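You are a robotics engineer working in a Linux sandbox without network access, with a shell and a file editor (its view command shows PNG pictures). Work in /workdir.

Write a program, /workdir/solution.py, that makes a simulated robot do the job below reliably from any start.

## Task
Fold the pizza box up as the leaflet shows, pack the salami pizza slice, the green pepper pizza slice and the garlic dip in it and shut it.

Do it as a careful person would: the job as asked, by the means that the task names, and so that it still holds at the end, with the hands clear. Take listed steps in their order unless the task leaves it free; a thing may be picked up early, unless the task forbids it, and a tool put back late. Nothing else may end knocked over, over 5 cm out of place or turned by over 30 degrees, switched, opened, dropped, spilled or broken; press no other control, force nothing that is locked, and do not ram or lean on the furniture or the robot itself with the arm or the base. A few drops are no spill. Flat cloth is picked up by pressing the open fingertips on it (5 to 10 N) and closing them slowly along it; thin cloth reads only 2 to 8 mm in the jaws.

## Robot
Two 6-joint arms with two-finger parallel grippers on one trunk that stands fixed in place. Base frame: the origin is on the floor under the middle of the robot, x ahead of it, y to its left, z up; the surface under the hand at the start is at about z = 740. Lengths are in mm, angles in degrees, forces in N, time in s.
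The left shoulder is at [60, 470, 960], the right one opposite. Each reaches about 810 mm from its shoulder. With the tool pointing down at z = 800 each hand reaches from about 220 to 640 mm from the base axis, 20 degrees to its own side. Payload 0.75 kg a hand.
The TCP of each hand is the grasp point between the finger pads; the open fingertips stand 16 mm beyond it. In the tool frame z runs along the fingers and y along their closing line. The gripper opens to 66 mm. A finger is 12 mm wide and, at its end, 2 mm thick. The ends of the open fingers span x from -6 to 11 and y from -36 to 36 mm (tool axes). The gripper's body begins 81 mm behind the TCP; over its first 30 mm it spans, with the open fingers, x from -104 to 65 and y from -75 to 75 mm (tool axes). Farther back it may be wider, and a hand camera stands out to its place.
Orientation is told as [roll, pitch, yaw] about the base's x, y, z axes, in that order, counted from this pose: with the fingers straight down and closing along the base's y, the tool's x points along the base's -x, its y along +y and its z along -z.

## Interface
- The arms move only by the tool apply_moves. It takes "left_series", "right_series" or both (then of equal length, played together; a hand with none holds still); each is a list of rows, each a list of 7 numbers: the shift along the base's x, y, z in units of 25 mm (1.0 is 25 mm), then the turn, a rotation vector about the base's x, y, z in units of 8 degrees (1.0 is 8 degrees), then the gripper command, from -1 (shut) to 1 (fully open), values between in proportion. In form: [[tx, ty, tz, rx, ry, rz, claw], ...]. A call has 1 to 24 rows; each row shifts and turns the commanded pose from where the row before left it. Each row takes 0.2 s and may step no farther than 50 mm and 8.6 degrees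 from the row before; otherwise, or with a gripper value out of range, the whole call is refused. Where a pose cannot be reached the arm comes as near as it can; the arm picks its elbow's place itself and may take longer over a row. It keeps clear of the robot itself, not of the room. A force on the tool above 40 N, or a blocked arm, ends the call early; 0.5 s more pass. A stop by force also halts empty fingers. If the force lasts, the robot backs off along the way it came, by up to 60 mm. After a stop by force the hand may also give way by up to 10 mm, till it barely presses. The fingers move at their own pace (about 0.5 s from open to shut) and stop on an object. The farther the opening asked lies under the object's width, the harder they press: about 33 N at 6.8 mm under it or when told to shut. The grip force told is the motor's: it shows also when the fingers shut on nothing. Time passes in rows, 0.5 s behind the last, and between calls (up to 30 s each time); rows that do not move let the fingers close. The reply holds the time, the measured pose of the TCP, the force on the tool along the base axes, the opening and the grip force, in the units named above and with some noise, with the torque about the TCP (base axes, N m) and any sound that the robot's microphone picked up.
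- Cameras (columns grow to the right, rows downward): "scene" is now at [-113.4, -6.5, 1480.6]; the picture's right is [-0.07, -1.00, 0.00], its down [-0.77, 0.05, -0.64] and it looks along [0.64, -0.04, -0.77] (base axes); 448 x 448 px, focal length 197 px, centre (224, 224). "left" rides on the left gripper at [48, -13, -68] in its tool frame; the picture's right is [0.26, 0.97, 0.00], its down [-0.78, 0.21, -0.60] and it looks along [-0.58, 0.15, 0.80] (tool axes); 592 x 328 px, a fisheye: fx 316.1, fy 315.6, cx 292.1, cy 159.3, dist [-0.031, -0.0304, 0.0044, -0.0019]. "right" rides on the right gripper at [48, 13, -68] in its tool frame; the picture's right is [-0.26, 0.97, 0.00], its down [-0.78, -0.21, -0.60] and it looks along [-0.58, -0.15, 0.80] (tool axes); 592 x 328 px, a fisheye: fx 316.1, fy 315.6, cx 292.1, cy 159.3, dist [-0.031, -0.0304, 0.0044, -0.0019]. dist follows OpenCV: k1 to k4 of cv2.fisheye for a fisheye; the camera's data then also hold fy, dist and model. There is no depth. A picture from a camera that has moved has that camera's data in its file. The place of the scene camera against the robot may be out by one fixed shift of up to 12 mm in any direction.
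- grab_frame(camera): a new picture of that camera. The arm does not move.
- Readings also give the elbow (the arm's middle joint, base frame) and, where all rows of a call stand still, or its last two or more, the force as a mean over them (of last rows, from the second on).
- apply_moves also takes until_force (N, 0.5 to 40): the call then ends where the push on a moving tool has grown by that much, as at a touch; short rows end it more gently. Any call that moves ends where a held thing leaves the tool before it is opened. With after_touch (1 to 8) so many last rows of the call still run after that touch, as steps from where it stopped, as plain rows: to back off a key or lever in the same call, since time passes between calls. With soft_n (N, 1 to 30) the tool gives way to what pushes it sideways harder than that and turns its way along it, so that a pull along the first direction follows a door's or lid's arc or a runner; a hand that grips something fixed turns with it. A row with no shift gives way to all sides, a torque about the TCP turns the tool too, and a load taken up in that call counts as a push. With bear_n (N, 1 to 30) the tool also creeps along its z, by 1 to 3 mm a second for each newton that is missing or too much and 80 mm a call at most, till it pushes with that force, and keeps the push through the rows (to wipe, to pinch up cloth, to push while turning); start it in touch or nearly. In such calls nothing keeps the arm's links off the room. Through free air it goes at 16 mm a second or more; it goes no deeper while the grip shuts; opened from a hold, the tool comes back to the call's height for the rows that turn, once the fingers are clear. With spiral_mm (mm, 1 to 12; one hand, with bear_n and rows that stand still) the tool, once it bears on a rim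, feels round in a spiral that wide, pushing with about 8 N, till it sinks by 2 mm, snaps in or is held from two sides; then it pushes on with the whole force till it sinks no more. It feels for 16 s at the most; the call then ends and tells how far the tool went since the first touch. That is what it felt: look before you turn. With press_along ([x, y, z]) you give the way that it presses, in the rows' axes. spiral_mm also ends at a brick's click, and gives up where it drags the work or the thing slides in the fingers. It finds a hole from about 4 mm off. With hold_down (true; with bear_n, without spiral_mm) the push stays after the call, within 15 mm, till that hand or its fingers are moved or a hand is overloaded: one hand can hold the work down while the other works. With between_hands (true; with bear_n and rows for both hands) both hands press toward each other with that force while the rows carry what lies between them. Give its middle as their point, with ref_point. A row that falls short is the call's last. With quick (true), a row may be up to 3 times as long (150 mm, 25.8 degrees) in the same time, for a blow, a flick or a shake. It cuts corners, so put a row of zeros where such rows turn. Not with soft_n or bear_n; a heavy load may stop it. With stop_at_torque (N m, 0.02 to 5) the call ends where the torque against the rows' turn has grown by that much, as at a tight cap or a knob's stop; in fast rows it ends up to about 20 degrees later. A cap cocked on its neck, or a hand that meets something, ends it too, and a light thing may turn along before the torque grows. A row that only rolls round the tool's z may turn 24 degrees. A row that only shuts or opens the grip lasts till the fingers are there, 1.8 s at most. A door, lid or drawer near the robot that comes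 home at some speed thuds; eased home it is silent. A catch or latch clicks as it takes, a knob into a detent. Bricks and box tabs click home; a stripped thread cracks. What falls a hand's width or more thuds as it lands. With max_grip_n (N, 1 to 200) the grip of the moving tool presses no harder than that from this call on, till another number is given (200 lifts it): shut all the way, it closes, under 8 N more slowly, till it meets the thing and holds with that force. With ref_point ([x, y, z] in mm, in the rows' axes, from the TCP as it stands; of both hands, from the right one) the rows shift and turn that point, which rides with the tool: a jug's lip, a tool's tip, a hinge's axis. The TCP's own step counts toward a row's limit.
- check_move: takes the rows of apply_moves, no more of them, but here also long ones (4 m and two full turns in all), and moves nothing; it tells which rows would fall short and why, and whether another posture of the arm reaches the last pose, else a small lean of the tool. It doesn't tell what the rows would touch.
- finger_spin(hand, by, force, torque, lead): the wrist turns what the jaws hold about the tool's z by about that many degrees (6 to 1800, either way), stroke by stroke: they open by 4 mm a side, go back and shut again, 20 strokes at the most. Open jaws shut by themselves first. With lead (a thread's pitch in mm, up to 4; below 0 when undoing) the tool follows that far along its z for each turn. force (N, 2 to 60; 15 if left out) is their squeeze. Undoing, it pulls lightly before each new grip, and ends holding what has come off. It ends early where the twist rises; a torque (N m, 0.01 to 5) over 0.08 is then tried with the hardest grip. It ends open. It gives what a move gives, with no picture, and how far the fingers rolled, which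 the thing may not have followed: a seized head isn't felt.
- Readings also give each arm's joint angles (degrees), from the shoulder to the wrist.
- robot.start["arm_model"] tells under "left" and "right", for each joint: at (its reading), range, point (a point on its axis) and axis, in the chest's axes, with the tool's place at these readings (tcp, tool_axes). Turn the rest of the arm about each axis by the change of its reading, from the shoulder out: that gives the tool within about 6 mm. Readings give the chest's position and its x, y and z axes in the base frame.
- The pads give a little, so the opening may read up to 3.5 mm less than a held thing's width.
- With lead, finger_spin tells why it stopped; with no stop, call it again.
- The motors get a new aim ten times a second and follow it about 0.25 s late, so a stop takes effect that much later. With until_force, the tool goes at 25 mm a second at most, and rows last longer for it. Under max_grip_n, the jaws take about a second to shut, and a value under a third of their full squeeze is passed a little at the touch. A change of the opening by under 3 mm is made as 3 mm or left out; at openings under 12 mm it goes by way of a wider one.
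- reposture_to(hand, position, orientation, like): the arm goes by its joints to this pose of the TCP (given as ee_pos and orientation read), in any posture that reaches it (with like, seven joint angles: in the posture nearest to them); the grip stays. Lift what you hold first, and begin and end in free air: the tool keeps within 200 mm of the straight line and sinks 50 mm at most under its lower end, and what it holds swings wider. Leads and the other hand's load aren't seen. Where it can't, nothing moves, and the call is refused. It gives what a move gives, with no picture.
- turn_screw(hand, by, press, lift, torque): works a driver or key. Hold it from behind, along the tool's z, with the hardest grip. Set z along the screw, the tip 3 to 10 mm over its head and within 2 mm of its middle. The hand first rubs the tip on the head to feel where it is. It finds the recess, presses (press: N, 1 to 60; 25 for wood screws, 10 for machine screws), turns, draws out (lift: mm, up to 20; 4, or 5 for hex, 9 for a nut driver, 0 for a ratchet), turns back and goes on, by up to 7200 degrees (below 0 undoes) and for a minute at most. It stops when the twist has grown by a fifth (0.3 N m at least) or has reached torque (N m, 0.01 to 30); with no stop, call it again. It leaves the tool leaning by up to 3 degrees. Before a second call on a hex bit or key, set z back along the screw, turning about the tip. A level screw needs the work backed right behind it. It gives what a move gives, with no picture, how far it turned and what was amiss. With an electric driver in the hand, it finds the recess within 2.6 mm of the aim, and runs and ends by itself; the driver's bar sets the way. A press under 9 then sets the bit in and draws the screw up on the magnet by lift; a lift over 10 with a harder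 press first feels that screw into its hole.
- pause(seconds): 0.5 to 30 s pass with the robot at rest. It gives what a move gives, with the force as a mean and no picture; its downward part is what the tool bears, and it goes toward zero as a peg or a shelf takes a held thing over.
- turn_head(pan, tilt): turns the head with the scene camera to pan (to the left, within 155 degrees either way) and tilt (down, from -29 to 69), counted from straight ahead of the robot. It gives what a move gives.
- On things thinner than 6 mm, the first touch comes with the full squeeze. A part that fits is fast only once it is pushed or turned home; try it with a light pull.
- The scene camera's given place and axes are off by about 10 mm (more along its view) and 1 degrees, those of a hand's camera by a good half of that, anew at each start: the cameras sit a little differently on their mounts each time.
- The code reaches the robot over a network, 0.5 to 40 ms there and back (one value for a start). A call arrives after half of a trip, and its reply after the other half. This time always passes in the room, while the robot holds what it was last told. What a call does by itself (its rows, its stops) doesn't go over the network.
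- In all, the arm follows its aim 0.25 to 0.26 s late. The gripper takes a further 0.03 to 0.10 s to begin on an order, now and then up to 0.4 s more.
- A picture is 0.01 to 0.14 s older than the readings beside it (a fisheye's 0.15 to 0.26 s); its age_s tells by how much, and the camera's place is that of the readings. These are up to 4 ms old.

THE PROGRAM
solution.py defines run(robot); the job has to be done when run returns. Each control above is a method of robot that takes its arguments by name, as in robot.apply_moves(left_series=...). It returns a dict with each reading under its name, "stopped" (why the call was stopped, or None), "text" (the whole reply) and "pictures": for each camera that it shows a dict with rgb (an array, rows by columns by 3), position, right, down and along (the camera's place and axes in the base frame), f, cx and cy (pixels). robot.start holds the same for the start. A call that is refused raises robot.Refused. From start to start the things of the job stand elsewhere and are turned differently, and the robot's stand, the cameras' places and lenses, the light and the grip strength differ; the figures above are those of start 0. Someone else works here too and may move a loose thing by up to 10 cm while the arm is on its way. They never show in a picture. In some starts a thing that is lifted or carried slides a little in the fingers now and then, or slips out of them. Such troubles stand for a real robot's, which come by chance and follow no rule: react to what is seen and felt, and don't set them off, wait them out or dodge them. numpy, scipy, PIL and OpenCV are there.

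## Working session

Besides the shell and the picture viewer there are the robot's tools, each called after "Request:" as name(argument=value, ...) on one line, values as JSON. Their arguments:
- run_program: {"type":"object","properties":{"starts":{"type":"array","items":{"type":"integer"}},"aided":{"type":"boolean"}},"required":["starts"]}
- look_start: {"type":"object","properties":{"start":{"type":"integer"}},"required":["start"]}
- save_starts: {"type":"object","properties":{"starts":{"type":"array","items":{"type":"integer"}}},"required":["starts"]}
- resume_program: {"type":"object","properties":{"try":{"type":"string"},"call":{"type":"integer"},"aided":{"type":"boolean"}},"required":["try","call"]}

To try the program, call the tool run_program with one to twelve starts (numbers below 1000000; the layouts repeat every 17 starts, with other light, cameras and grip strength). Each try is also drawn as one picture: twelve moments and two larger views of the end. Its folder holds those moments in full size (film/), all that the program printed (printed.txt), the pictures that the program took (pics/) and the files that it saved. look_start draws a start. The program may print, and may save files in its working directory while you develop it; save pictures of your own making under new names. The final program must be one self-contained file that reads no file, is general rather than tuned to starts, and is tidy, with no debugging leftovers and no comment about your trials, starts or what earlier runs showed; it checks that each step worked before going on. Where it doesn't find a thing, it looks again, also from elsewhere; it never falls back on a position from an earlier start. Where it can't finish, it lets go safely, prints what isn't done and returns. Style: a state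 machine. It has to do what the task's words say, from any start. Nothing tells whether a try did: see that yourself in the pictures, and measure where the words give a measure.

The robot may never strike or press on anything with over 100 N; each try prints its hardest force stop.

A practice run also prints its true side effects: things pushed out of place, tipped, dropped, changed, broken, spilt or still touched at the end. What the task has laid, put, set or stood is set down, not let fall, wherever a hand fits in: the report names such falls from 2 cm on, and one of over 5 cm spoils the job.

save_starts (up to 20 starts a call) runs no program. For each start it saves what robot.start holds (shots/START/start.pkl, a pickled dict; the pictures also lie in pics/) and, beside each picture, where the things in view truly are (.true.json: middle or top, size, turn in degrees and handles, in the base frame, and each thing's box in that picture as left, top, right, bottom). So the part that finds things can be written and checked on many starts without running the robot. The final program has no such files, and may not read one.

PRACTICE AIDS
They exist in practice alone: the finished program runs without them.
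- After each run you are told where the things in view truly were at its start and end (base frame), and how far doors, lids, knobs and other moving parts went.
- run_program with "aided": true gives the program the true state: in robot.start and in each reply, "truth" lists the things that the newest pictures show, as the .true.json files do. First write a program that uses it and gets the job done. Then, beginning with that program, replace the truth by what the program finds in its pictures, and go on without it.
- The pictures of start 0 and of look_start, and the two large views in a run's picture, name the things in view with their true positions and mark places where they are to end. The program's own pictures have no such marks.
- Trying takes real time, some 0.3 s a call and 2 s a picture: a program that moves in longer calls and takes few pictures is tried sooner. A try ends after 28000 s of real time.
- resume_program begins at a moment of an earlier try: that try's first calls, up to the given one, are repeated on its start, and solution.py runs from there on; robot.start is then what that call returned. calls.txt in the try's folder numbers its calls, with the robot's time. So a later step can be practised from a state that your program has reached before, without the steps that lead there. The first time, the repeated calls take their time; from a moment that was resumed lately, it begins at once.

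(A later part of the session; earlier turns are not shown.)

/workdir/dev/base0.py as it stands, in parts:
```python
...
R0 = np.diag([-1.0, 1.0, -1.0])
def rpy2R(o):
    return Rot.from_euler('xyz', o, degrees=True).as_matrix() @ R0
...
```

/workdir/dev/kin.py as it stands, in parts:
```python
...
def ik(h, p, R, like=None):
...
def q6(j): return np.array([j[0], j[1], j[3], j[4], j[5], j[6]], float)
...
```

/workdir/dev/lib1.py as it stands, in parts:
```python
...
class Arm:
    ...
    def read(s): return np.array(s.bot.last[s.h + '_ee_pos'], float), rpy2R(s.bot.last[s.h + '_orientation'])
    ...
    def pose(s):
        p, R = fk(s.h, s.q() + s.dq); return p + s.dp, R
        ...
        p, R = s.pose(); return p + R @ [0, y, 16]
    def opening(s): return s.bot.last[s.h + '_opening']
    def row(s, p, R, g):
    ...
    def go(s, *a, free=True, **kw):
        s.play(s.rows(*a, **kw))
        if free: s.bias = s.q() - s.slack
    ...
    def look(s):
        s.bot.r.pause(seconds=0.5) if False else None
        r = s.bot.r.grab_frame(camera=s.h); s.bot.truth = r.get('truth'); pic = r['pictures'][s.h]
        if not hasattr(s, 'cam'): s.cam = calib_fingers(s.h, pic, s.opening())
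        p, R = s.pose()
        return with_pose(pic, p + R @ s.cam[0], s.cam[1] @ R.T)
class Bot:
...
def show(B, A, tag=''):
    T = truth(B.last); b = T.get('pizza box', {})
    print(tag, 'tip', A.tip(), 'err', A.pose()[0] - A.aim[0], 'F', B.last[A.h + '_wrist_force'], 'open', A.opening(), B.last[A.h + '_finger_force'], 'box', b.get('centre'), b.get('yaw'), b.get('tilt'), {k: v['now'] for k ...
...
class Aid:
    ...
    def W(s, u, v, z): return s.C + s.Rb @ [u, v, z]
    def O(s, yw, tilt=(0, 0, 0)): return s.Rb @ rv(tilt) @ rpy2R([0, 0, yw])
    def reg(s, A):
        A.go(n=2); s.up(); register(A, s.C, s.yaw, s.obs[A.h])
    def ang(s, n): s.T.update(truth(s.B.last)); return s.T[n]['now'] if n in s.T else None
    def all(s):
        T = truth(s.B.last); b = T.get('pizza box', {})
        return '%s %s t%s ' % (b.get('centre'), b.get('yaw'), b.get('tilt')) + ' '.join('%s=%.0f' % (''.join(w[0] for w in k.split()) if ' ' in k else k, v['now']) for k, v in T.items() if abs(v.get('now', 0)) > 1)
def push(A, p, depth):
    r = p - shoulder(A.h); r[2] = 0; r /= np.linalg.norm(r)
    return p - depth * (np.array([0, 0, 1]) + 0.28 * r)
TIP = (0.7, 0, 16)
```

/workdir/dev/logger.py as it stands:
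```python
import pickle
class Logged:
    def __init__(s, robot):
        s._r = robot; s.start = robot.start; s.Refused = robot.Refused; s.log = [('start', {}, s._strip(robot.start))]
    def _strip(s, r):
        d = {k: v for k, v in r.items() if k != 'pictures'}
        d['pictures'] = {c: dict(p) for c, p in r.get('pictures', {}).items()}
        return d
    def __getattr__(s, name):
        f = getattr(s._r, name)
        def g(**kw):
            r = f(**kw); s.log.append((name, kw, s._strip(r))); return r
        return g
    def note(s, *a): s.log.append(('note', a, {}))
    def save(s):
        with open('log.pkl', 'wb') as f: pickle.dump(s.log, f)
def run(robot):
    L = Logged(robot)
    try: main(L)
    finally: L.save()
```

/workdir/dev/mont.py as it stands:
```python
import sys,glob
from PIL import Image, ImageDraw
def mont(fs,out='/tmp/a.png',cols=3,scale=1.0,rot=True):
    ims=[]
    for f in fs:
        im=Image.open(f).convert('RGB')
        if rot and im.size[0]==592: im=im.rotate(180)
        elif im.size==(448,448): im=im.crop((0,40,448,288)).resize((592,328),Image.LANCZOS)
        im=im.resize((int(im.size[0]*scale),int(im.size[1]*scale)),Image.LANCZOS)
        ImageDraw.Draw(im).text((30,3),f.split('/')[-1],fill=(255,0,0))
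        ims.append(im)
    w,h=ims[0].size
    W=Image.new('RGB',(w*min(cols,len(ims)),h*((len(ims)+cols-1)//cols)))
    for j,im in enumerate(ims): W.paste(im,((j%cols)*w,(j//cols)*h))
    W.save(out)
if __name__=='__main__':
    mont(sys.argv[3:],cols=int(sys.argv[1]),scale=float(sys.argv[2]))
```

View /workdir/start0/pics/000_scene.png

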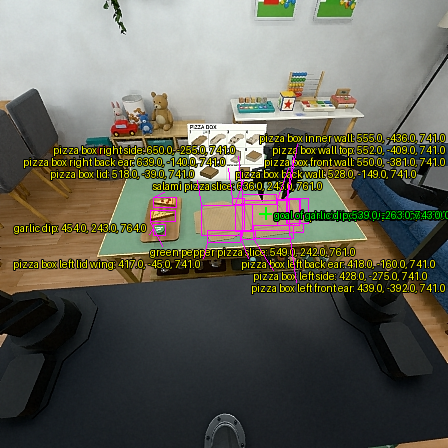

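```bash
cd /workdir/dev; cat > an11.py <<'E'
import pickle,sys
exec(open('base0.py').read()); exec(open('kin.py').read())
np.set_printoptions(precision=2,suppress=True,linewidth=200)
log=pickle.load(open(sys.argv[1],'rb')); h='right'
r=log[0][2]; cp=np.array(r[h+'_ee_pos'])+[0,0,8]; cR=R0.copy(); qp=None
for i,(n,kw,r) in enumerate(log):
    if n=='apply_moves' and h+'_series' in kw:
        for row in kw[h+'_series']:
            cp=cp+np.array(row[:3])*25; cR=Rot.from_rotvec(np.array(row[3:6])*8,degrees=True).as_matrix()@cR
        q=ik(h,np.array(r[h+'_ee_pos']),rpy2R(r[h+'_orientation']),q6(r[h+'_joint angles'])); qc=ik(h,cp,cR,q)
        if qp is not None and int(sys.argv[2])<=i<int(sys.argv[3]): print(i,len(kw[h+'_series']),'dcmd',qc-qp[0],'dq',q-qp[1],'lag',q-qc)
        qp=(qc,q)
E
python3 an11.py ../runs/007_start3/log.pkl 5 45
```

```text
5 16 dcmd [ -2.83 -15.66  30.04 -22.32 -29.46 -90.59] dq [ -2.2  -14.09  28.34 -22.05 -28.64 -91.05] lag [ 0.29  1.42 -0.85  0.28  1.28 -0.35]
6 2 dcmd [ 0.   -0.37  0.9   1.12 -0.58  1.02] dq [ 0.02 -0.54  1.05  0.79 -0.68  0.5 ] lag [ 0.31  1.25 -0.7  -0.05  1.18 -0.87]
8 4 dcmd [ -1.23  23.72 -25.71  -0.92   2.65  -1.58] dq [ -1.53  22.48 -24.4   -0.55   2.12  -1.44] lag [ 0.01  0.01  0.6   0.32  0.65 -0.73]
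9 2 dcmd [ 0.9   0.03 -0.5   1.03  0.29  0.98] dq [ 0.41  0.54 -1.33  0.51  0.93  0.49] lag [-0.47  0.52 -0.23 -0.21  1.29 -1.22]
11 1 dcmd [-0.82  4.08 -6.26  2.17  3.79 -1.69] dq [-0.1   3.67 -5.41  2.13  2.97 -0.9 ] lag [ 0.26  0.11  0.63 -0.24  0.47 -0.44]
12 2 dcmd [-0.12  0.41 -0.86  0.03  0.82 -0.23] dq [-0.13  0.72 -1.44  0.17  1.57 -0.26] lag [ 0.25  0.41  0.04 -0.11  1.22 -0.47]
14 2 dcmd [-0.1   3.23  1.93 -0.78 -5.02 -0.25] dq [-0.17  3.12  1.05 -0.49 -4.85 -0.15] lag [ 0.18  0.3  -0.84  0.19  1.38 -0.37]
15 1 dcmd [ 0.67  0.11  0.08  1.1   0.32 -0.1 ] dq [ 0.03 -0.04  0.41  0.79 -0.12 -0.2 ] lag [-0.46  0.16 -0.52 -0.12  0.94 -0.47]
16 1 dcmd [ 0.04  0.15 -1.13 -1.09  0.2   0.66] dq [ 0.03  0.24 -0.46 -0.7   0.32  0.14] lag [-0.47  0.25  0.15  0.27  1.07 -0.99]
17 1 dcmd [ 0.   -1.29  0.93  1.01 -0.36 -0.6 ] dq [ 0.07  0.05  0.01  0.63 -0.08 -0.1 ] lag [-0.4   1.59 -0.77 -0.12  1.35 -0.49]
18 1 dcmd [-0.67 -0.14  0.12 -1.01 -0.04  0.62] dq [-0.01 -0.14  0.75 -0.77 -0.58  0.31] lag [ 0.26  1.6  -0.15  0.13  0.8  -0.79]
19 1 dcmd [-0.05  0.   -1.43  1.15  0.78 -0.81] dq [ 0.03  0.06 -0.61  0.86  0.72 -0.32] lag [ 0.34  1.66  0.67 -0.17  0.74 -0.3 ]
20 3 dcmd [-0.09  2.04  1.32 -1.09 -1.86 -0.01] dq [-0.19  0.49  0.18 -0.67 -1.49 -0.14] lag [ 0.24  0.11 -0.47  0.25  1.12 -0.43]
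21 1 dcmd [ 0.87 -1.68  0.95  0.74 -0.48  0.81] dq [ 0.34 -0.15  0.54  0.5  -0.28  0.21] lag [-0.3   1.64 -0.88  0.01  1.32 -1.03]
22 1 dcmd [0. 0. 0. 0. 0. 0.] dq [0. 0. 0. 0. 0. 0.] lag [-0.3   1.64 -0.88  0.01  1.32 -1.03]
23 2 dcmd [ 2.18 -3.54  6.6  -6.97 -7.57  5.45] dq [ 2.23 -3.52  6.5  -6.53 -7.34  5.27] lag [-0.24  1.67 -0.97  0.46  1.55 -1.21]
24 2 dcmd [0. 0. 0. 0. 0. 0.] dq [-0.05 -0.04 -0.06  0.    0.1   0.04] lag [-0.28  1.63 -1.03  0.46  1.65 -1.16]
25 2 dcmd [-0.   -5.2  -1.44  0.93  6.07 -1.  ] dq [ 0.05 -4.93 -0.29  0.49  5.15  0.  ] lag [-0.24  1.9   0.12  0.02  0.73 -0.16]
26 2 dcmd [-3.65  6.94 -9.51  7.23 10.02 -6.19] dq [-3.13  5.32 -9.28  7.04 10.06 -6.19] lag [ 0.28  0.28  0.35 -0.17  0.77 -0.16]
27 2 dcmd [ 0.68  0.42 -0.23  0.19 -0.28 -0.  ] dq [ 0.14  0.43 -0.26  0.43 -0.47 -0.24] lag [-0.27  0.29  0.32  0.07  0.58 -0.4 ]
29 2 dcmd [ 0.37  2.96  2.48  0.   -4.32  1.78] dq [ 0.24  3.02  1.34 -0.01 -3.63  1.22] lag [-0.41  0.35 -0.81  0.06  1.27 -0.95]
30 1 dcmd [ 0.13 -1.26  0.34  0.04 -0.69  0.  ] dq [ 0.15  0.02  0.46  0.16 -0.77  0.04] lag [-0.39  1.64 -0.69  0.18  1.18 -0.91]
31 1 dcmd [ 0.   -0.08 -0.92 -0.82  0.32 -0.61] dq [ 0.15  0.1  -0.24 -0.95  0.19 -0.04] lag [-0.24  1.82 -0.02  0.05  1.05 -0.34]
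32 1 dcmd [-0.77 -0.18  0.92  1.53 -0.35  0.  ] dq [ 0.02 -0.23  0.68  1.19 -0.71 -0.01] lag [ 0.55  1.77 -0.26 -0.3   0.68 -0.35]
33 1 dcmd [-0.19  1.25 -1.36 -1.05  0.85  0.  ] dq [-0.4   0.06 -0.65 -0.55  0.97 -0.02] lag [ 0.33  0.58  0.45  0.2   0.8  -0.37]
34 1 dcmd [ 0.81 -0.    0.9   0.9  -0.6   0.  ] dq [ 0.25 -0.12  0.38  0.47 -0.57  0.03] lag [-0.23  0.46 -0.07 -0.23  0.84 -0.34]
35 3 dcmd [-0.64  1.01  0.24 -0.22 -1.22 -0.13] dq [ 0.03  0.49  0.07 -0.33 -0.96 -0.08] lag [ 0.44 -0.06 -0.25 -0.34  1.1  -0.29]
36 1 dcmd [ 0.87 -1.7   0.96  0.03 -0.47  0.79] dq [-0.08 -0.31  0.69  0.23 -0.74 -0.02] lag [-0.51  1.32 -0.52 -0.14  0.83 -1.11]
37 1 dcmd [0. 0. 0. 0. 0. 0.] dq [0. 0. 0. 0. 0. 0.] lag [-0.51  1.32 -0.52 -0.14  0.83 -1.11]
38 3 dcmd [ 2.83 -4.54  8.35 -8.72 -9.57  6.88] dq [ 2.91 -4.42  8.38 -8.02 -9.37  6.52] lag [-0.43  1.44 -0.48  0.56  1.04 -1.47]
39 2 dcmd [0. 0. 0. 0. 0. 0.] dq [-0.11 -0.05 -0.04  0.07  0.02  0.05] lag [-0.54  1.4  -0.53  0.63  1.05 -1.42]
40 2 dcmd [ 0.   -5.23 -1.41  0.94  6.07 -1.01] dq [ 0.09 -4.71 -0.98  0.38  6.28 -0.07] lag [-0.45  1.92 -0.1   0.07  1.26 -0.49]
41 2 dcmd [ -4.05   7.98 -10.94   8.75  11.25  -7.08] dq [ -3.42   6.21 -10.24   8.39  10.46  -6.77] lag [ 0.18  0.15  0.59 -0.29  0.46 -0.18]
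42 2 dcmd [-0.03  0.57 -0.7   0.36  0.8  -0.31] dq [ 0.    0.84 -1.38  0.64  1.46 -0.51] lag [ 0.22  0.42 -0.08 -0.01  1.13 -0.38]
44 2 dcmd [ 0.69  2.48  3.54 -0.8  -5.65 -0.09] dq [-0.03  1.88  3.66 -0.41 -5.87 -0.25] lag [-0.5  -0.18  0.03  0.38  0.91 -0.54]
```

```bash
cd /workdir/dev; sed -i 's/^PLAY = .*/PLAY = np.array([0.27, 0.58, 0.38, 0.2, 0.28, 0.28])/' lib1.py
cat > e6.py <<'E'
def main(robot):
    B = Bot(robot); A = B.R; H = B.L; X = Aid(B); W = X.W; O = X.O; out = []
    H.go(W(0, 230, 120), O(-90, (-30, 0, 0))); X.reg(H)
    H.go(W(0, 200, 15), about=TIP, w=0); H.go(n=1)
    H.go(push(H, W(0, 200, 3), 10), about=TIP, free=False, n=3); show(B, H, 'hold')
    OUT = np.array([0.7, -33, 16]); v0 = 30; t = 8
    for p, R in [(W(0, -20, 180), O(0, (0, 25, 0))), (W(110, -40, 70), O(90))]:
        A.go(p, R); X.reg(A)
    for pre in (6, 10):
        A.go(W(145, v0, 40), O(90, (0, t, 0)), about=OUT); X.reg(A)
        A.go(W(145, v0, 8), about=OUT); A.go(); A.go(push(A, W(145, v0, 0), 2), about=OUT, free=False, n=2); show(B, A, 'down')
        A.go(push(A, W(135.5 - pre, v0, 0), 2), about=OUT, free=False, n=3); show(B, A, 'in')
        s = 'pre %d:' % pre
        for a in (0, 6, 12, 20, 30, 45, 60, 75):
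            r = 49 - pre; c, sn = math.cos(math.radians(a)), math.sin(math.radians(a))
            A.go(W(86.5 + r*c, v0, 1.5 + r*sn), about=OUT, free=False, n=2)
            e = X.Rb.T @ (A.pose()[0] - A.aim[0]); s += '\n %d: %.1f e%s F%s' % (a, X.ang('right side'), e, B.last['right_wrist_force'])
            if a >= 20 and X.ang('right side') < 2: break
        ok = X.ang('right side') > 5
        A.look(); A.go(A.aim[0] + X.Rb @ [20, 0, 25], free=False); A.go(n=3); s += '\n rel ' + X.all(); out.append(s)
        if ok: break
    print('\n'.join(out))
E
cat base0.py kin.py flatfit.py lib1.py logger.py e6.py > ../solution.py
```

```text
(no output)
```

Request:
run_program(starts=[3], aided=true)

```text
start 3: the program ran to its end; ended at 42 s after 44 calls; force stops 0; side effects: pz box lid is still touched; pz box left front ear is still touched; picture: runs/008_start3/film.png
truly, at the start (base frame, mm): pizza box middle [329.0, -65.0, 741.0], turned -5.0 degrees; salami pizza slice middle [440.0, 452.0, 761.0], turned -89.0 degrees; pizza box inside top [329.0, -63.0, 743.0], turned -5.0 degrees; green pepper pizza slice middle [353.0, 450.0, 761.0], turned 91.0 degrees; garlic dip middle [258.0, 449.0, 764.0], turned -89.0 degrees; pizza box left back ear middle [228.0, 60.0, 741.0], turned to 0.0 degrees (shut 90.0, open 0.0); pizza box back wall middle [339.0, 51.0, 741.0], turned to -0.0 degrees (shut 90.0, open 0.0); pizza box left side middle [218.0, -55.0, 741.0], turned to 0.0 degrees (shut 90.0, open 0.0); pizza box left lid wing middle [248.0, 174.0, 741.0], turned to 0.0 degrees (shut 90.0, open 0.0); pizza box lid middle [349.0, 162.0, 741.0], turned to 0.0 degrees (shut 90.0, open 0.0); pizza serving board middle [348.0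, 450.0, 746.0], turned -89.0 degrees; pizza box right back ear middle [449.0, 41.0, 741.0], turned to 0.0 degrees (shut 90.0, open 0.0); pizza box right lid wing middle [450.0, 156.0, 741.0], turned to 0.0 degrees (shut 90.0, open 0.0); pizza box lid flap middle [358.0, 268.0, 741.0], turned to 0.0 degrees (shut 90.0, open 0.0); pizza box right side middle [440.0, -74.0, 741.0], turned to 0.0 degrees (shut 90.0, open 0.0); pizza box left front ear middle [208.0, -172.0, 741.0], turned to -0.0 degrees (shut 90.0, open 0.0)
truly, at the end (base frame, mm): pizza box middle [322.0, -69.0, 757.0], turned -7.0 degrees; salami pizza slice middle [440.0, 452.0, 761.0], turned -89.0 degrees; pizza box inside top [322.0, -67.0, 758.0], turned -7.0 degrees; green pepper pizza slice middle [353.0, 450.0, 761.0], turned 91.0 degrees; garlic dip middle [258.0, 449.0, 764.0], turned -89.0 degrees; pizza box lid middle [350.0, 156.0, 741.0], turned to 5.1 degrees (shut 90.0, open 0.0); pizza box right side middle [432.0, -82.0, 757.0], turned to 0.3 degrees (shut 90.0, open 0.0); pizza box back wall middle [336.0, 46.0, 744.0], turned to 1.6 degrees (shut 90.0, open 0.0); pizza box right lid wing middle [451.0, 147.0, 742.0], turned to 0.1 degrees (shut 90.0, open 0.0); pizza box left lid wing middle [250.0, 172.0, 742.0], turned to 0.1 degrees (shut 90.0, open 0.0); pizza box right back ear middle [446.0, 32.0, 744.0], turned to 1.8 degrees (shut 90.0, open 0.0); pizza box lid flap middle [364.0, 262.0, 741.0], turned to 0.0 degrees (shut 90.0, open 0.0); pizza box left back ear middle [226.0, 59.0, 744.0], turned to 1.9 degrees (shut 90.0, open 0.0); pizza box right front ear middle [418.0, -198.0, 770.0], turned to 0.1 degrees (shut 90.0, open 0.0); pizza box front wall middle [308.0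, -183.0, 770.0], turned to 0.1 degrees (shut 90.0, open 0.0); pizza box wall top middle [304.0, -211.0, 773.0], turned to -0.0 degrees (shut 90.0, open 0.0)
truly, parts that move: pizza box left back ear turns from 90 (shut) to 0 (open) degrees: 0 at the start, 0 to 1.9 on the way, 1.9 at the end; pizza box back wall turns from 90 (shut) to 0 (open) degrees: -0 at the start, -0.1 to 1.6 on the way, 1.6 at the end; pizza box left side turns from 90 (shut) to 0 (open) degrees: 0 at the start, 0 to 0 on the way, 0 at the end; pizza box left lid wing turns from 90 (shut) to 0 (open) degrees: 0 at the start, 0 to 0.1 on the way, 0.1 at the end; pizza box lid turns from 90 (shut) to 0 (open) degrees: 0 at the start, 0 to 6.8 on the way, 5.1 at the end; pizza box right back ear turns from 90 (shut) to 0 (open) degrees: 0 at the start, 0 to 1.8 on the way, 1.8 at the end; pizza box right lid wing turns from 90 (shut) to 0 (open) degrees: 0 at the start, 0 to 0.1 on the way, 0.1 at the end; pizza box lid flap turns from 90 (shut) to 0 (open) degrees: 0 at the start, 0 to 0 on the way, 0 at the end
calib left [ 2.5 -3.2  4.5 -0.8 -0.4 -0.4] 0.02884881031048801
register [-2.3 -0.5 -1.3  0.5  1.2  0.4] 166 0.45 dq [ 0.1  0.4 -0.  -0.3  0.5  1.1] dp [ 0.3 -0.5  0.5] res [-0.   0.1 -0.1 -0.2 -0.1 -0.1]
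hold tip [348.4 132.9 745.1] err [ 3.7 -2.6 11.6] F [-4.6, 6.6, 21.3] open 0.0 23.1 box [330.0, -67.0, 742.0] -5.0 0 {}
calib right [-5.4 -2.8 -3.1 -0.4 -0.2  0.4] 0.046302035138893714
register [-3.5  4.9  2.5  2.   0.2 -1.3] 101 0.12 dq [ 0.2 -0.4  0.4  1.7 -1.5  0.6] dp [-1.1 -0.3 -0.5] res [ 0.1  0.   0.1 -0.2  0.   0.2]
register [ 0.9 -7.1 -0.3 -0.4 -0.1  0.1] 90 0.06 dq [-0.4 -0.4  1.   1.6 -1.9 -0.1] dp [-2.9 -1.8  2. ] res [-0.7  2.7  0.3  0.2  0.4 -0. ]
register [-1.7 -3.1 -1.3  0.1 -0.2  0. ] 117 0.44 dq [-0.8  0.6 -0.7  1.5 -1.3 -0.3] dp [-8.3 -3.   3. ] res [-0.5  2.3  0.4 -0.4  0.4 -0.2]
down tip [445.  -47.4 744.1] err [-0.2  0.2  1.5] F [0.2, 1.0, 2.1] open 65.9 0.0 box [331.0, -68.0, 742.0] -5.0 0 {}
in tip [436.5 -49.4 744.3] err [ 6.7 -3.2  1.7] F [11.6, 9.1, -0.9] open 66.1 0.1 box [331.0, -68.0, 742.0] -5.0 0 {}
register [-0.7  0.1 -1.5  0.4 -0.3  0.5] 100 0.46 dq [-0.9  0.9 -1.   1.5 -1.3 -0.5] dp [-9.9 -2.3  3.1] res [-0.1  1.3  1.2 -0.7  0.6 -0.9]
down tip [442.5 -52.1 743. ] err [ 1.9 -0.6  0.4] F [1.1, 2.5, 3.7] open 65.9 0.1 box [326.0, -69.0, 742.0] -6.0 0 {'right side': 0.8, 'right back ear': 1.3, 'left back ear': 1.3}
in tip [429.8 -53.7 742.8] err [ 8.6 -4.4  0.2] F [11.7, 8.7, -1.6] open 66.1 0.0 box [326.0, -69.0, 742.0] -6.0 0 {'right side': 0.8, 'right back ear': 1.3, 'left back ear': 1.3}
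pre 6:
 0: 1.1 e[ 5.3 -3.5  0.9] F[5.2, 2.9, -2.4]
 6: 1.2 e[ 4.9 -3.7 -2.6] F[12.0, 10.7, -4.7]
 12: 1.7 e[ 5.  -4.3 -3.8] F[12.8, 10.7, -4.0]
 20: 2.7 e[ 6.  -5.5 -2.8] F[12.7, 10.3, -4.7]
 30: 3.1 e[ 8.  -5.9 -6.3] F[11.9, 9.7, -4.6]
 45: 0.8 e[-0.6  0.9 -5.2] F[9.3, 11.6, -1.9]
 rel [326.0, -69.0, 742.0] -6.0 t0 rbe=1 lbe=1
pre 10:
 0: 0.9 e[ 8.1 -4.7 -1.8] F[4.9, 1.5, -4.2]
 6: 1.2 e[ 6.8 -5.9 -3.2] F[11.2, 9.6, -5.0]
 12: 1.6 e[ 6.9 -6.4 -4.8] F[10.6, 8.8, -4.9]
 20: 2.3 e[ 8.2 -6.3 -4.5] F[13.6, 11.2, -5.9]
 30: 5.7 e[10.4 -5.9 -4.2] F[13.3, 11.0, -5.2]
 45: 0.3 e[-0.9  0.  -3.3] F[8.9, 9.5, -2.6]
 rel [322.0, -69.0, 757.0] -7.0 t7 lid=5 bw=2 rbe=2 lbe=2
```

View /workdir/runs/008_start3/film.png

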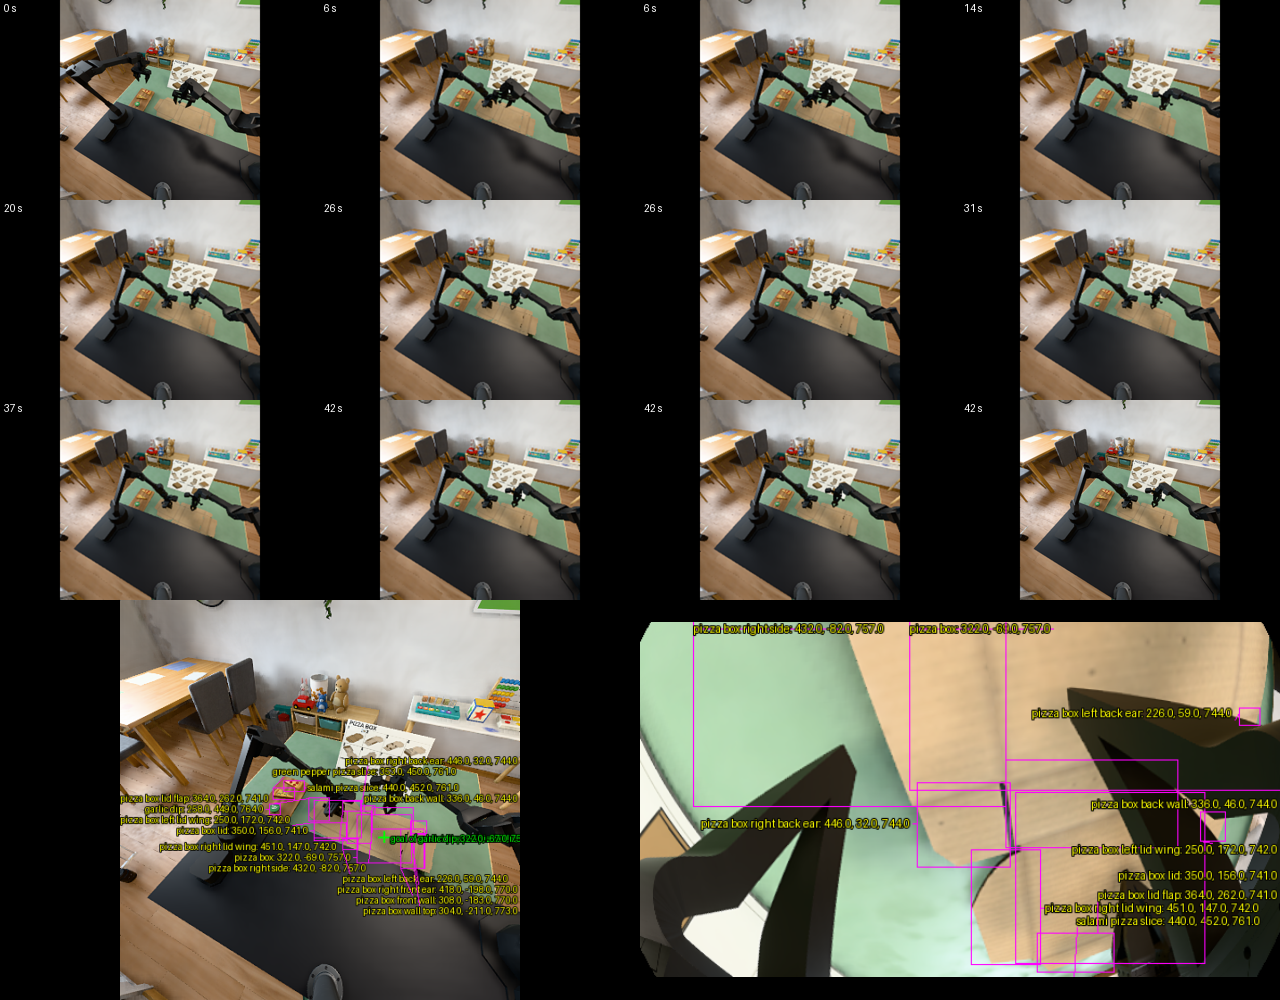

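```bash
cd /workdir/runs/008_start3; ls pics | head -40; python3 /workdir/dev/mont.py 2 1.0 $(ls pics/*right.png | tail -4)
```

```text
000_left.json
000_left.png
000_right.json
000_right.png
000_scene.json
000_scene.png
003_left.json
003_left.png
010_right.json
010_right.png
014_right.json
014_right.png
017_right.json
017_right.png
030_right.json
030_right.png
035_right.json
035_right.png
048_right.json
048_right.png
```

View /tmp/a.png

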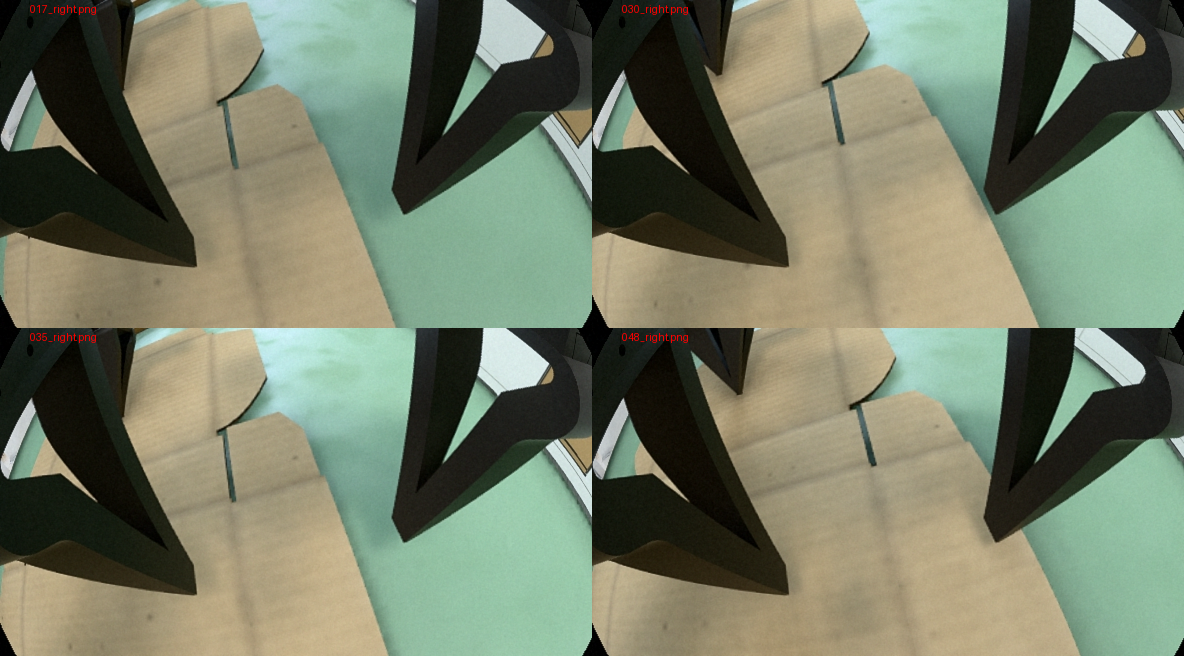

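```bash
cd /workdir/dev; cat > e6.py <<'E'
def main(robot):
    B = Bot(robot); A = B.R; H = B.L; X = Aid(B); W = X.W; O = X.O; out = []
    H.go(W(0, 150, 120), O(-90, (-35, 0, 0))); X.reg(H)
    OUT = np.array([0.7, -33, 16]); v0 = -30; t = 8
    for p, R in [(W(0, -120, 180), O(0, (0, 25, 0))), (W(110, -80, 70), O(90))]:
        A.go(p, R); X.reg(A)
    H.go(W(-10, 60, 40), O(-90, (-40, 0, 0)), about=TIP, w=0); H.go(W(-10, 60, 12), about=TIP); H.go(n=1)
    H.go(push(H, W(-10, 60, 3), 12), about=TIP, free=False, n=3); show(B, H, 'hold')
    def rep(tag):
        e = X.Rb.T @ (A.pose()[0] - A.aim[0]); out.append('%s: %.1f e%s F%s' % (tag, X.ang('right side'), e, X.Rb.T @ B.last['right_wrist_force']))
    for pre in (9, 14):
        A.go(W(145, v0, 40), O(90, (0, t, 0)), about=OUT); X.reg(A)
        A.go(W(145, v0, 8), about=OUT); A.go(); A.go(push(A, W(145, v0, 0), 3), about=OUT, free=False, n=2); rep('down')
        A.go(push(A, W(135.5 - pre, v0, 0), 3), about=OUT, free=False, n=3); rep('in')
        for a in (6, 12, 20, 30, 45, 60, 75):
            r = 49 - pre; c, sn = math.cos(math.radians(a)), math.sin(math.radians(a))
            A.go(W(86.5 + r*c, v0, 1.5 + r*sn), about=OUT, free=False, n=2); rep(a)
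            if a >= 20 and X.ang('right side') < 2: break
        ok = X.ang('right side') > 5
        A.look(); A.go(A.aim[0] + X.Rb @ [25, 0, 25], free=False); A.go(n=3); out.append('rel ' + X.all())
        if ok: break
    if ok:
        robot.pause(seconds=5); A.look(); out.append('5s ' + X.all())
        for goal in (90, 115, 140):
            a0 = math.radians(X.ang('right side'))
            A.go(W(86.5 + 49*math.cos(a0) + 12, v0, 65), O(90, (0, 25, 0)), about=OUT)
            z = min(30, 1.5 + 49*math.sin(a0) - 10)
            A.go(W(86.5 + 49*math.cos(a0) + 12, v0, z), about=OUT); A.go()
            for a in np.arange(goal, math.degrees(a0), -20)[::-1]:
                c, sn = math.cos(math.radians(a)), math.sin(math.radians(a))
                A.go(W(86.5 + 38*c + 1.5*sn, v0, 1.5 + 38*sn - 1.5*c), about=OUT, free=False, n=2); rep('p%d' % a)
            A.go(W(125, v0, 50), about=OUT, free=False); A.go(n=3); A.look(); out.append('rel ' + X.all())
        robot.pause(seconds=20); A.look(); out.append('20s ' + X.all())
    print('\n'.join(out))
E
cat base0.py kin.py flatfit.py lib1.py logger.py e6.py > ../solution.py
```

```text
(no output)
```

Request:
run_program(starts=[14], aided=true)

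```text
start 14: the program crashed; ended at 48 s after 45 calls; force stops 0; side effects: pz box is still touched; picture: runs/009_start14/film.png
truly, at the start (base frame, mm): pizza box middle [358.0, -113.0, 741.0], turned 6.0 degrees; salami pizza slice middle [492.0, 341.0, 761.0], turned -90.0 degrees; pizza box inside top [358.0, -111.0, 743.0], turned 6.0 degrees; green pepper pizza slice middle [405.0, 339.0, 761.0], turned 90.0 degrees; garlic dip middle [310.0, 340.0, 764.0], turned -90.0 degrees; pizza box back wall middle [345.0, 3.0, 741.0], turned to -0.0 degrees (shut 90.0, open 0.0); pizza box right back ear middle [456.0, 15.0, 741.0], turned to 0.0 degrees (shut 90.0, open 0.0); pizza box left back ear middle [235.0, -10.0, 741.0], turned to 0.0 degrees (shut 90.0, open 0.0); pizza box lid middle [333.0, 113.0, 741.0], turned to 0.0 degrees (shut 90.0, open 0.0); pizza serving board middle [400.0, 340.0, 746.0], turned -90.0 degrees; pizza box right side middle [469.0, -100.0, 741.0], turned to 0.0 degrees (shut 90.0, open 0.0); pizza box left side middle [248.0, -125.0, 741.0], turned to 0.0 degrees (shut 90.0, open 0.0); pizza box right lid wing middle [433.0, 128.0, 741.0], turned to 0.0 degrees (shut 90.0, open 0.0); pizza box left lid wing middle [232.0, 105.0, 741.0], turned to 0.0 degrees (shut 90.0, open 0.0); pizza box front wall middle [371.0, -228.0, 741.0], turned to -0.0 degrees (shut 90.0, open 0.0); pizza box lid flap middle [321.0, 219.0, 741.0], turned to 0.0 degrees (shut 90.0, open 0.0)
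truly, at the end (base frame, mm): pizza box middle [336.0, -123.0, 741.0], turned -3.0 degrees; salami pizza slice middle [492.0, 341.0, 761.0], turned -90.0 degrees; pizza box inside top [336.0, -121.0, 743.0], turned -3.0 degrees; green pepper pizza slice middle [405.0, 339.0, 761.0], turned 90.0 degrees; garlic dip middle [310.0, 340.0, 764.0], turned -90.0 degrees; pizza box back wall middle [342.0, -7.0, 742.0], turned to 0.3 degrees (shut 90.0, open 0.0); pizza box right side middle [447.0, -128.0, 742.0], turned to 0.5 degrees (shut 90.0, open 0.0); pizza box left back ear middle [231.0, -2.0, 742.0], turned to 0.9 degrees (shut 90.0, open 0.0); pizza box left side middle [225.0, -117.0, 742.0], turned to 0.3 degrees (shut 90.0, open 0.0); pizza box right back ear middle [453.0, -13.0, 742.0], turned to 0.9 degrees (shut 90.0, open 0.0); pizza box right front ear middle [441.0, -246.0, 742.0], turned to 0.6 degrees (shut 90.0, open 0.0); pizza box lid middle [348.0, 104.0, 742.0], turned to -0.4 degrees (shut 90.0, open 0.0); pizza box front wall middle [330.0, -239.0, 742.0], turned to 0.2 degrees (shut 90.0, open 0.0); pizza box left lid wing middle [247.0, 112.0, 742.0], turned to 0.0 degrees (shut 90.0, open 0.0); pizza box wall top middle [329.0, -267.0, 742.0], turned to -0.2 degrees (shut 90.0, open 0.0); pizza box right lid wing middle [449.0, 102.0, 742.0], turned to 0.0 degrees (shut 90.0, open 0.0)
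truly, parts that move: pizza box back wall turns from 90 (shut) to 0 (open) degrees: -0 at the start, -0 to 6.2 on the way, 0.3 at the end; pizza box right back ear turns from 90 (shut) to 0 (open) degrees: 0 at the start, 0 to 5 on the way, 0.9 at the end; pizza box left back ear turns from 90 (shut) to 0 (open) degrees: 0 at the start, 0 to 5.8 on the way, 0.9 at the end; pizza box lid turns from 90 (shut) to 0 (open) degrees: 0 at the start, -0.4 to 0 on the way, -0.4 at the end; pizza box right side turns from 90 (shut) to 0 (open) degrees: 0 at the start, 0 to 15.3 on the way, 0.5 at the end; pizza box left side turns from 90 (shut) to 0 (open) degrees: 0 at the start, 0 to 0.3 on the way, 0.3 at the end; pizza box right lid wing turns from 90 (shut) to 0 (open) degrees: 0 at the start, 0 to 0 on the way, 0 at the end; pizza box left lid wing turns from 90 (shut) to 0 (open) degrees: 0 at the start, 0 to 0 on the way, 0 at the end
!! stopped in row 3 (left hand): the arm was blocked (hand on the other arm); the commanded pose is now the measured one 
calib left [ 2.1 -0.9 -8.  -0.1 -0.1 -0.5] 0.12539139082803036
register [ 9.7 -0.1 -2.   0.8  2.2 -5.2] 127 0.04 dq [-1.   1.9 -3.  -0.3  5.7 -3.2] dp [ 3.1 -0.4  0.1] res [-0.4  0.   0.   0.3 -0.7  0.7]
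calib right [ 6.2 -3.9  1.1  0.1  0.3  0.4] 0.22031595680893643
register [ 0.1 17.8 -1.4 -6.1 -1.7 -3.8] 69 0.23 dq [ 2.   1.2 -2.  -3.   1.3  7.7] dp [1.1 3.  1.3] res [-0.1 -0.4 -0.1  0.8  0.1  0.3]
register [  2.3 -13.9 -15.4   3.2  -1.3   1.4] 61 0.22 dq [ 0.6  3.2 -3.  -1.8 -0.2  5.5] dp [-6.1 -2.6  1.7] res [-1.3  5.8  5.9 -4.9  3.5 -3. ]
hold tip [341.5 -58.7 746.3] err [ 1.2 -6.3 14.4] F [-0.3, 1.9, 7.3] open 0.0 23.3 box [359.0, -115.0, 741.0] 7.0 0 {}
register [-2.   0.5 10.9  0.1 -1.6  1.2] 88 0.06 dq [ 0.5  2.6 -3.  -2.2 -0.   5.3] dp [-9. -1.  7.] res [ 0.5  1.9 -3.8 -0.4  2.7 -2.4]
register [-2.3 -2.2  7.6 -1.  -1.6  0.3] 62 0.4 dq [ 0.6  2.1 -3.3 -2.8  0.6  5.6] dp [-10.8  -3.9   7.7] res [ 1.8  3.  -7.9  1.6  2.9 -1. ]
Traceback (most recent call last):
  File "solution.py", line 271, in run
    try: main(L)
         ~~~~^^^
  File "solution.py", line 298, in main
    A.go(W(86.5 + 49*math.cos(a0) + 12, v0, 65), O(90, (0, 25, 0)), about=OUT)
    ~~~~^^^^^^^^^^^^^^^^^^^^^^^^^^^^^^^^^^^^^^^^^^^^^^^^^^^^^^^^^^^^^^^^^^^^^^
  File "solution.py", line 200, in go
    s.play(s.rows(*a, **kw))
           ~~~~~~^^^^^^^^^^
  File "solution.py", line 193, in rows
    Q = rv(v*k/n) @ Q0; out += s.row(a0 + (a1 - a0)*k/n - Q @ about, Q, g0 + (g - g0)*k/n)
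                               ~~~~~^^^^^^^^^^^^^^^^^^^^^^^^^^^^^^^^^^^^^^^^^^^^^^^^^^^^^^
  File "solution.py", line 180, in row
    if q is None: raise RuntimeError('out of reach %s %s' % (s.h, p))
                  ^^^^^^^^^^^^^^^^^^^^^^^^^^^^^^^^^^^^^^^^^^^^^^^^^^^
RuntimeError: out of reach right [ 481.4 -135.4  833.4]
```

```bash
cd /workdir/dev; cat > dump.py <<'E'
import pickle,sys
exec(open('/workdir/dev/base0.py').read()); exec(open('/workdir/dev/kin.py').read())
np.set_printoptions(precision=1,suppress=True,linewidth=220)
log=pickle.load(open(sys.argv[1],'rb')); a,b=int(sys.argv[2]),int(sys.argv[3])
def short(k): k=k.replace('pizza box ',''); return ''.join(w[0] for w in k.split()) if ' ' in k else k
for i,(n,kw,r) in enumerate(log):
    if not a<=i<b: continue
    if n=='note': print(i,'NOTE',*kw); continue
    hs=[h for h in ('left','right') if h+'_series' in kw or n=='start']
    t=r.get('truth'); t=(t['things'] if isinstance(t,dict) else t) or []
    bx=[x for x in t if x['name']=='pizza box']
    s=' '.join('%s=%.0f'%(short(x['name']),x['now']) for x in t if abs(x.get('now',0))>1)
    if n=='grab_frame': print(i,'pic',kw['camera'],s); continue
    print(i,' '.join('%s%d %s %s F%s o%.0f'%(h[0],len(kw.get(h+'_series',[])),np.array(r[h+'_ee_pos']),np.array(r[h+'_orientation']).round().astype(int),np.array(r[h+'_wrist_force']).round().astype(int),r[h+'_opening']) for h in hs),(bx[0]['centre'],bx[0]['yaw'],bx[0].get('tilt')) if bx else '',s,r.get('stopped') or '')
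E
python3 dump.py ../runs/009_start14/log.pkl 0 60
```

```text
0 l0 [ 439.9  401.  1010.8] [0 1 0] F[1 0 0] o66 r0 [350.4 -12.4 974.7] [-1  1  1] F[-1 -1  0] o66 ([358.0, -113.0, 741.0], 6.0, 0)  
1 l16 [384.6  63.6 868. ] [ -1 -36 -76] F[ 2 22  9] o66 ([358.0, -113.0, 741.0], 6.0, 0)  
2 l3 [383.   64.7 862.8] [ -1 -36 -77] F[ 2  2 -1] o66 ([358.0, -113.0, 741.0], 6.0, 0)  stopped in row 3 (left hand): the arm was blocked (hand on the other arm); the commanded pose is now the measured one
3 pic left 
4 r8 [ 380.5 -249.5  918.8] [-4 26  3] F[ 5  3 -1] o66 ([358.0, -113.0, 741.0], 6.0, 0)  
5 r2 [ 369.7 -233.   917.7] [ 0 25  6] F[7 4 0] o66 ([358.0, -113.0, 741.0], 6.0, 0)  
6 pic right 
7 r17 [ 477.4 -190.9  817.4] [-4 -4 99] F[0 0 2] o66 ([358.0, -113.0, 741.0], 6.0, 0)  
8 r2 [ 471.8 -196.8  806. ] [  1  -2 100] F[-8 -4  2] o66 ([358.0, -113.0, 741.0], 6.0, 0)  
9 pic right 
10 l5 [320.3 -32.1 802. ] [  0 -42 -79] F[-2  4  4] o0 ([358.0, -113.0, 741.0], 6.0, 0)  
11 l1 [342.3 -39.5 767.5] [  3 -40 -80] F[-3  4  3] o0 ([358.0, -113.0, 741.0], 6.0, 0)  
12 l1 [342.9 -34.5 763.1] [  2 -39 -80] F[ 2 -4 -5] o0 ([358.0, -113.0, 741.0], 6.0, 0)  
13 l3 [341.3 -37.8 759.9] [  3 -41 -81] F[0 2 7] o0 ([359.0, -115.0, 741.0], 7.0, 0)  
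14 r3 [ 471.  -132.4  817.7] [  9  -2 101] F[-9 -6  0] o66 ([359.0, -115.0, 741.0], 7.0, 0)  
15 r2 [ 475.4 -131.1  816.1] [  9  -2 100] F[-8 -7  1] o66 ([359.0, -115.0, 741.0], 7.0, 0)  
16 pic right 
17 r2 [ 479.  -130.4  770.6] [  9  -2 100] F[-7 -5  2] o66 ([359.0, -115.0, 741.0], 7.0, 0)  
18 r1 [ 477.4 -131.6  770.2] [  9  -2 100] F[ 7  6 -2] o66 ([359.0, -115.0, 741.0], 7.0, 0)  
19 r2 [ 478.2 -132.4  763.9] [  8  -2 100] F[2 0 2] o66 ([359.0, -115.0, 741.0], 7.0, 0)  
20 r3 [ 465.6 -138.3  761. ] [ 8 -2 99] F[11  5 -3] o66 ([358.0, -116.0, 741.0], 6.0, 0)  
21 r2 [ 462.8 -140.5  765.8] [ 9 -2 99] F[ 3 -1 -5] o66 ([355.0, -117.0, 741.0], 5.0, 0) rs=4 
22 r2 [ 458.1 -135.3  771.9] [  9  -2 100] F[ 8  6 -4] o66 ([355.0, -117.0, 741.0], 5.0, 0) rs=1 
23 r2 [ 457.1 -135.4  777. ] [  9  -2 100] F[ 8  6 -4] o66 ([355.0, -117.0, 741.0], 5.0, 0) rs=1 
24 pic right rs=1
25 r2 [ 482.2 -133.4  803.5] [  9  -2 100] F[-9 -7  1] o66 ([355.0, -117.0, 741.0], 5.0, 0) rs=1 
26 r3 [ 482.4 -133.2  803.9] [  9  -2 100] F[-9 -6  2] o66 ([355.0, -117.0, 741.0], 5.0, 0) rs=1 
27 r1 [ 477.2 -132.3  802.6] [ 10  -3 101] F[10  8 -2] o66 ([355.0, -117.0, 741.0], 5.0, 0) rs=1 
28 r2 [ 477.7 -131.4  802.9] [  9  -2 101] F[ 6  3 -3] o66 ([355.0, -117.0, 741.0], 5.0, 0) rs=1 
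29 pic right rs=1
30 r2 [ 475.7 -133.8  772.6] [  8  -2 101] F[1 2 1] o66 ([355.0, -117.0, 741.0], 5.0, 0) rs=1 
31 r1 [ 473.4 -134.3  767.9] [  9  -2 101] F[-3 -2  2] o66 ([355.0, -117.0, 741.0], 5.0, 0) rs=1 
32 r2 [ 472.7 -135.9  762.2] [ 10  -2 101] F[-11  -8  14] o65 ([355.0, -117.0, 741.0], 5.0, 0) rs=1 
33 r3 [ 462.1 -139.3  760.8] [  8  -2 100] F[13  6  1] o66 ([355.0, -117.0, 741.0], 5.0, 0)  
34 r2 [ 457.8 -143.1  761.9] [  9  -2 100] F[ 9  2 -4] o66 ([351.0, -118.0, 741.0], 3.0, 0) rs=1 
35 r2 [ 455.7 -145.2  762.5] [  9  -1 100] F[13  4 -4] o66 ([349.0, -119.0, 741.0], 3.0, 0) rs=2 
36 r2 [ 455.  -146.   765.6] [  9  -1 100] F[12  4 -5] o66 ([348.0, -119.0, 741.0], 2.0, 0) rs=5 
37 r2 [ 452.3 -148.2  769.3] [ 10  -1 100] F[13  4 -7] o66 ([346.0, -120.0, 742.0], 2.0, 0) rs=9 
38 r2 [ 448.8 -151.2  776.7] [ 9 -1 99] F[12  4 -6] o66 ([344.0, -121.0, 746.0], 0.0, 3) rs=12 bw=3 lbe=3 rbe=2 
39 r2 [ 445.1 -154.6  781.7] [ 9 -1 99] F[13  4 -6] o66 ([341.0, -122.0, 749.0], -1.0, 5) rs=14 bw=5 lbe=5 rbe=4 
40 r2 [ 439.6 -159.2  786. ] [ 9 -1 98] F[14  2 -7] o66 ([337.0, -123.0, 751.0], -3.0, 6) rs=15 bw=6 lbe=6 rbe=5 
41 pic right rs=15 bw=6 lbe=6 rbe=5
42 r2 [ 446.1 -137.5  817.3] [ 10  -2 101] F[-8 -4  1] o66 ([336.0, -123.0, 741.0], -3.0, 0)  
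43 r3 [ 446.3 -137.7  817.4] [ 10  -2 101] F[-8 -6  1] o66 ([336.0, -123.0, 741.0], -3.0, 0)  
44  ([336.0, -123.0, 741.0], -3.0, 0)  
45 pic right 
```

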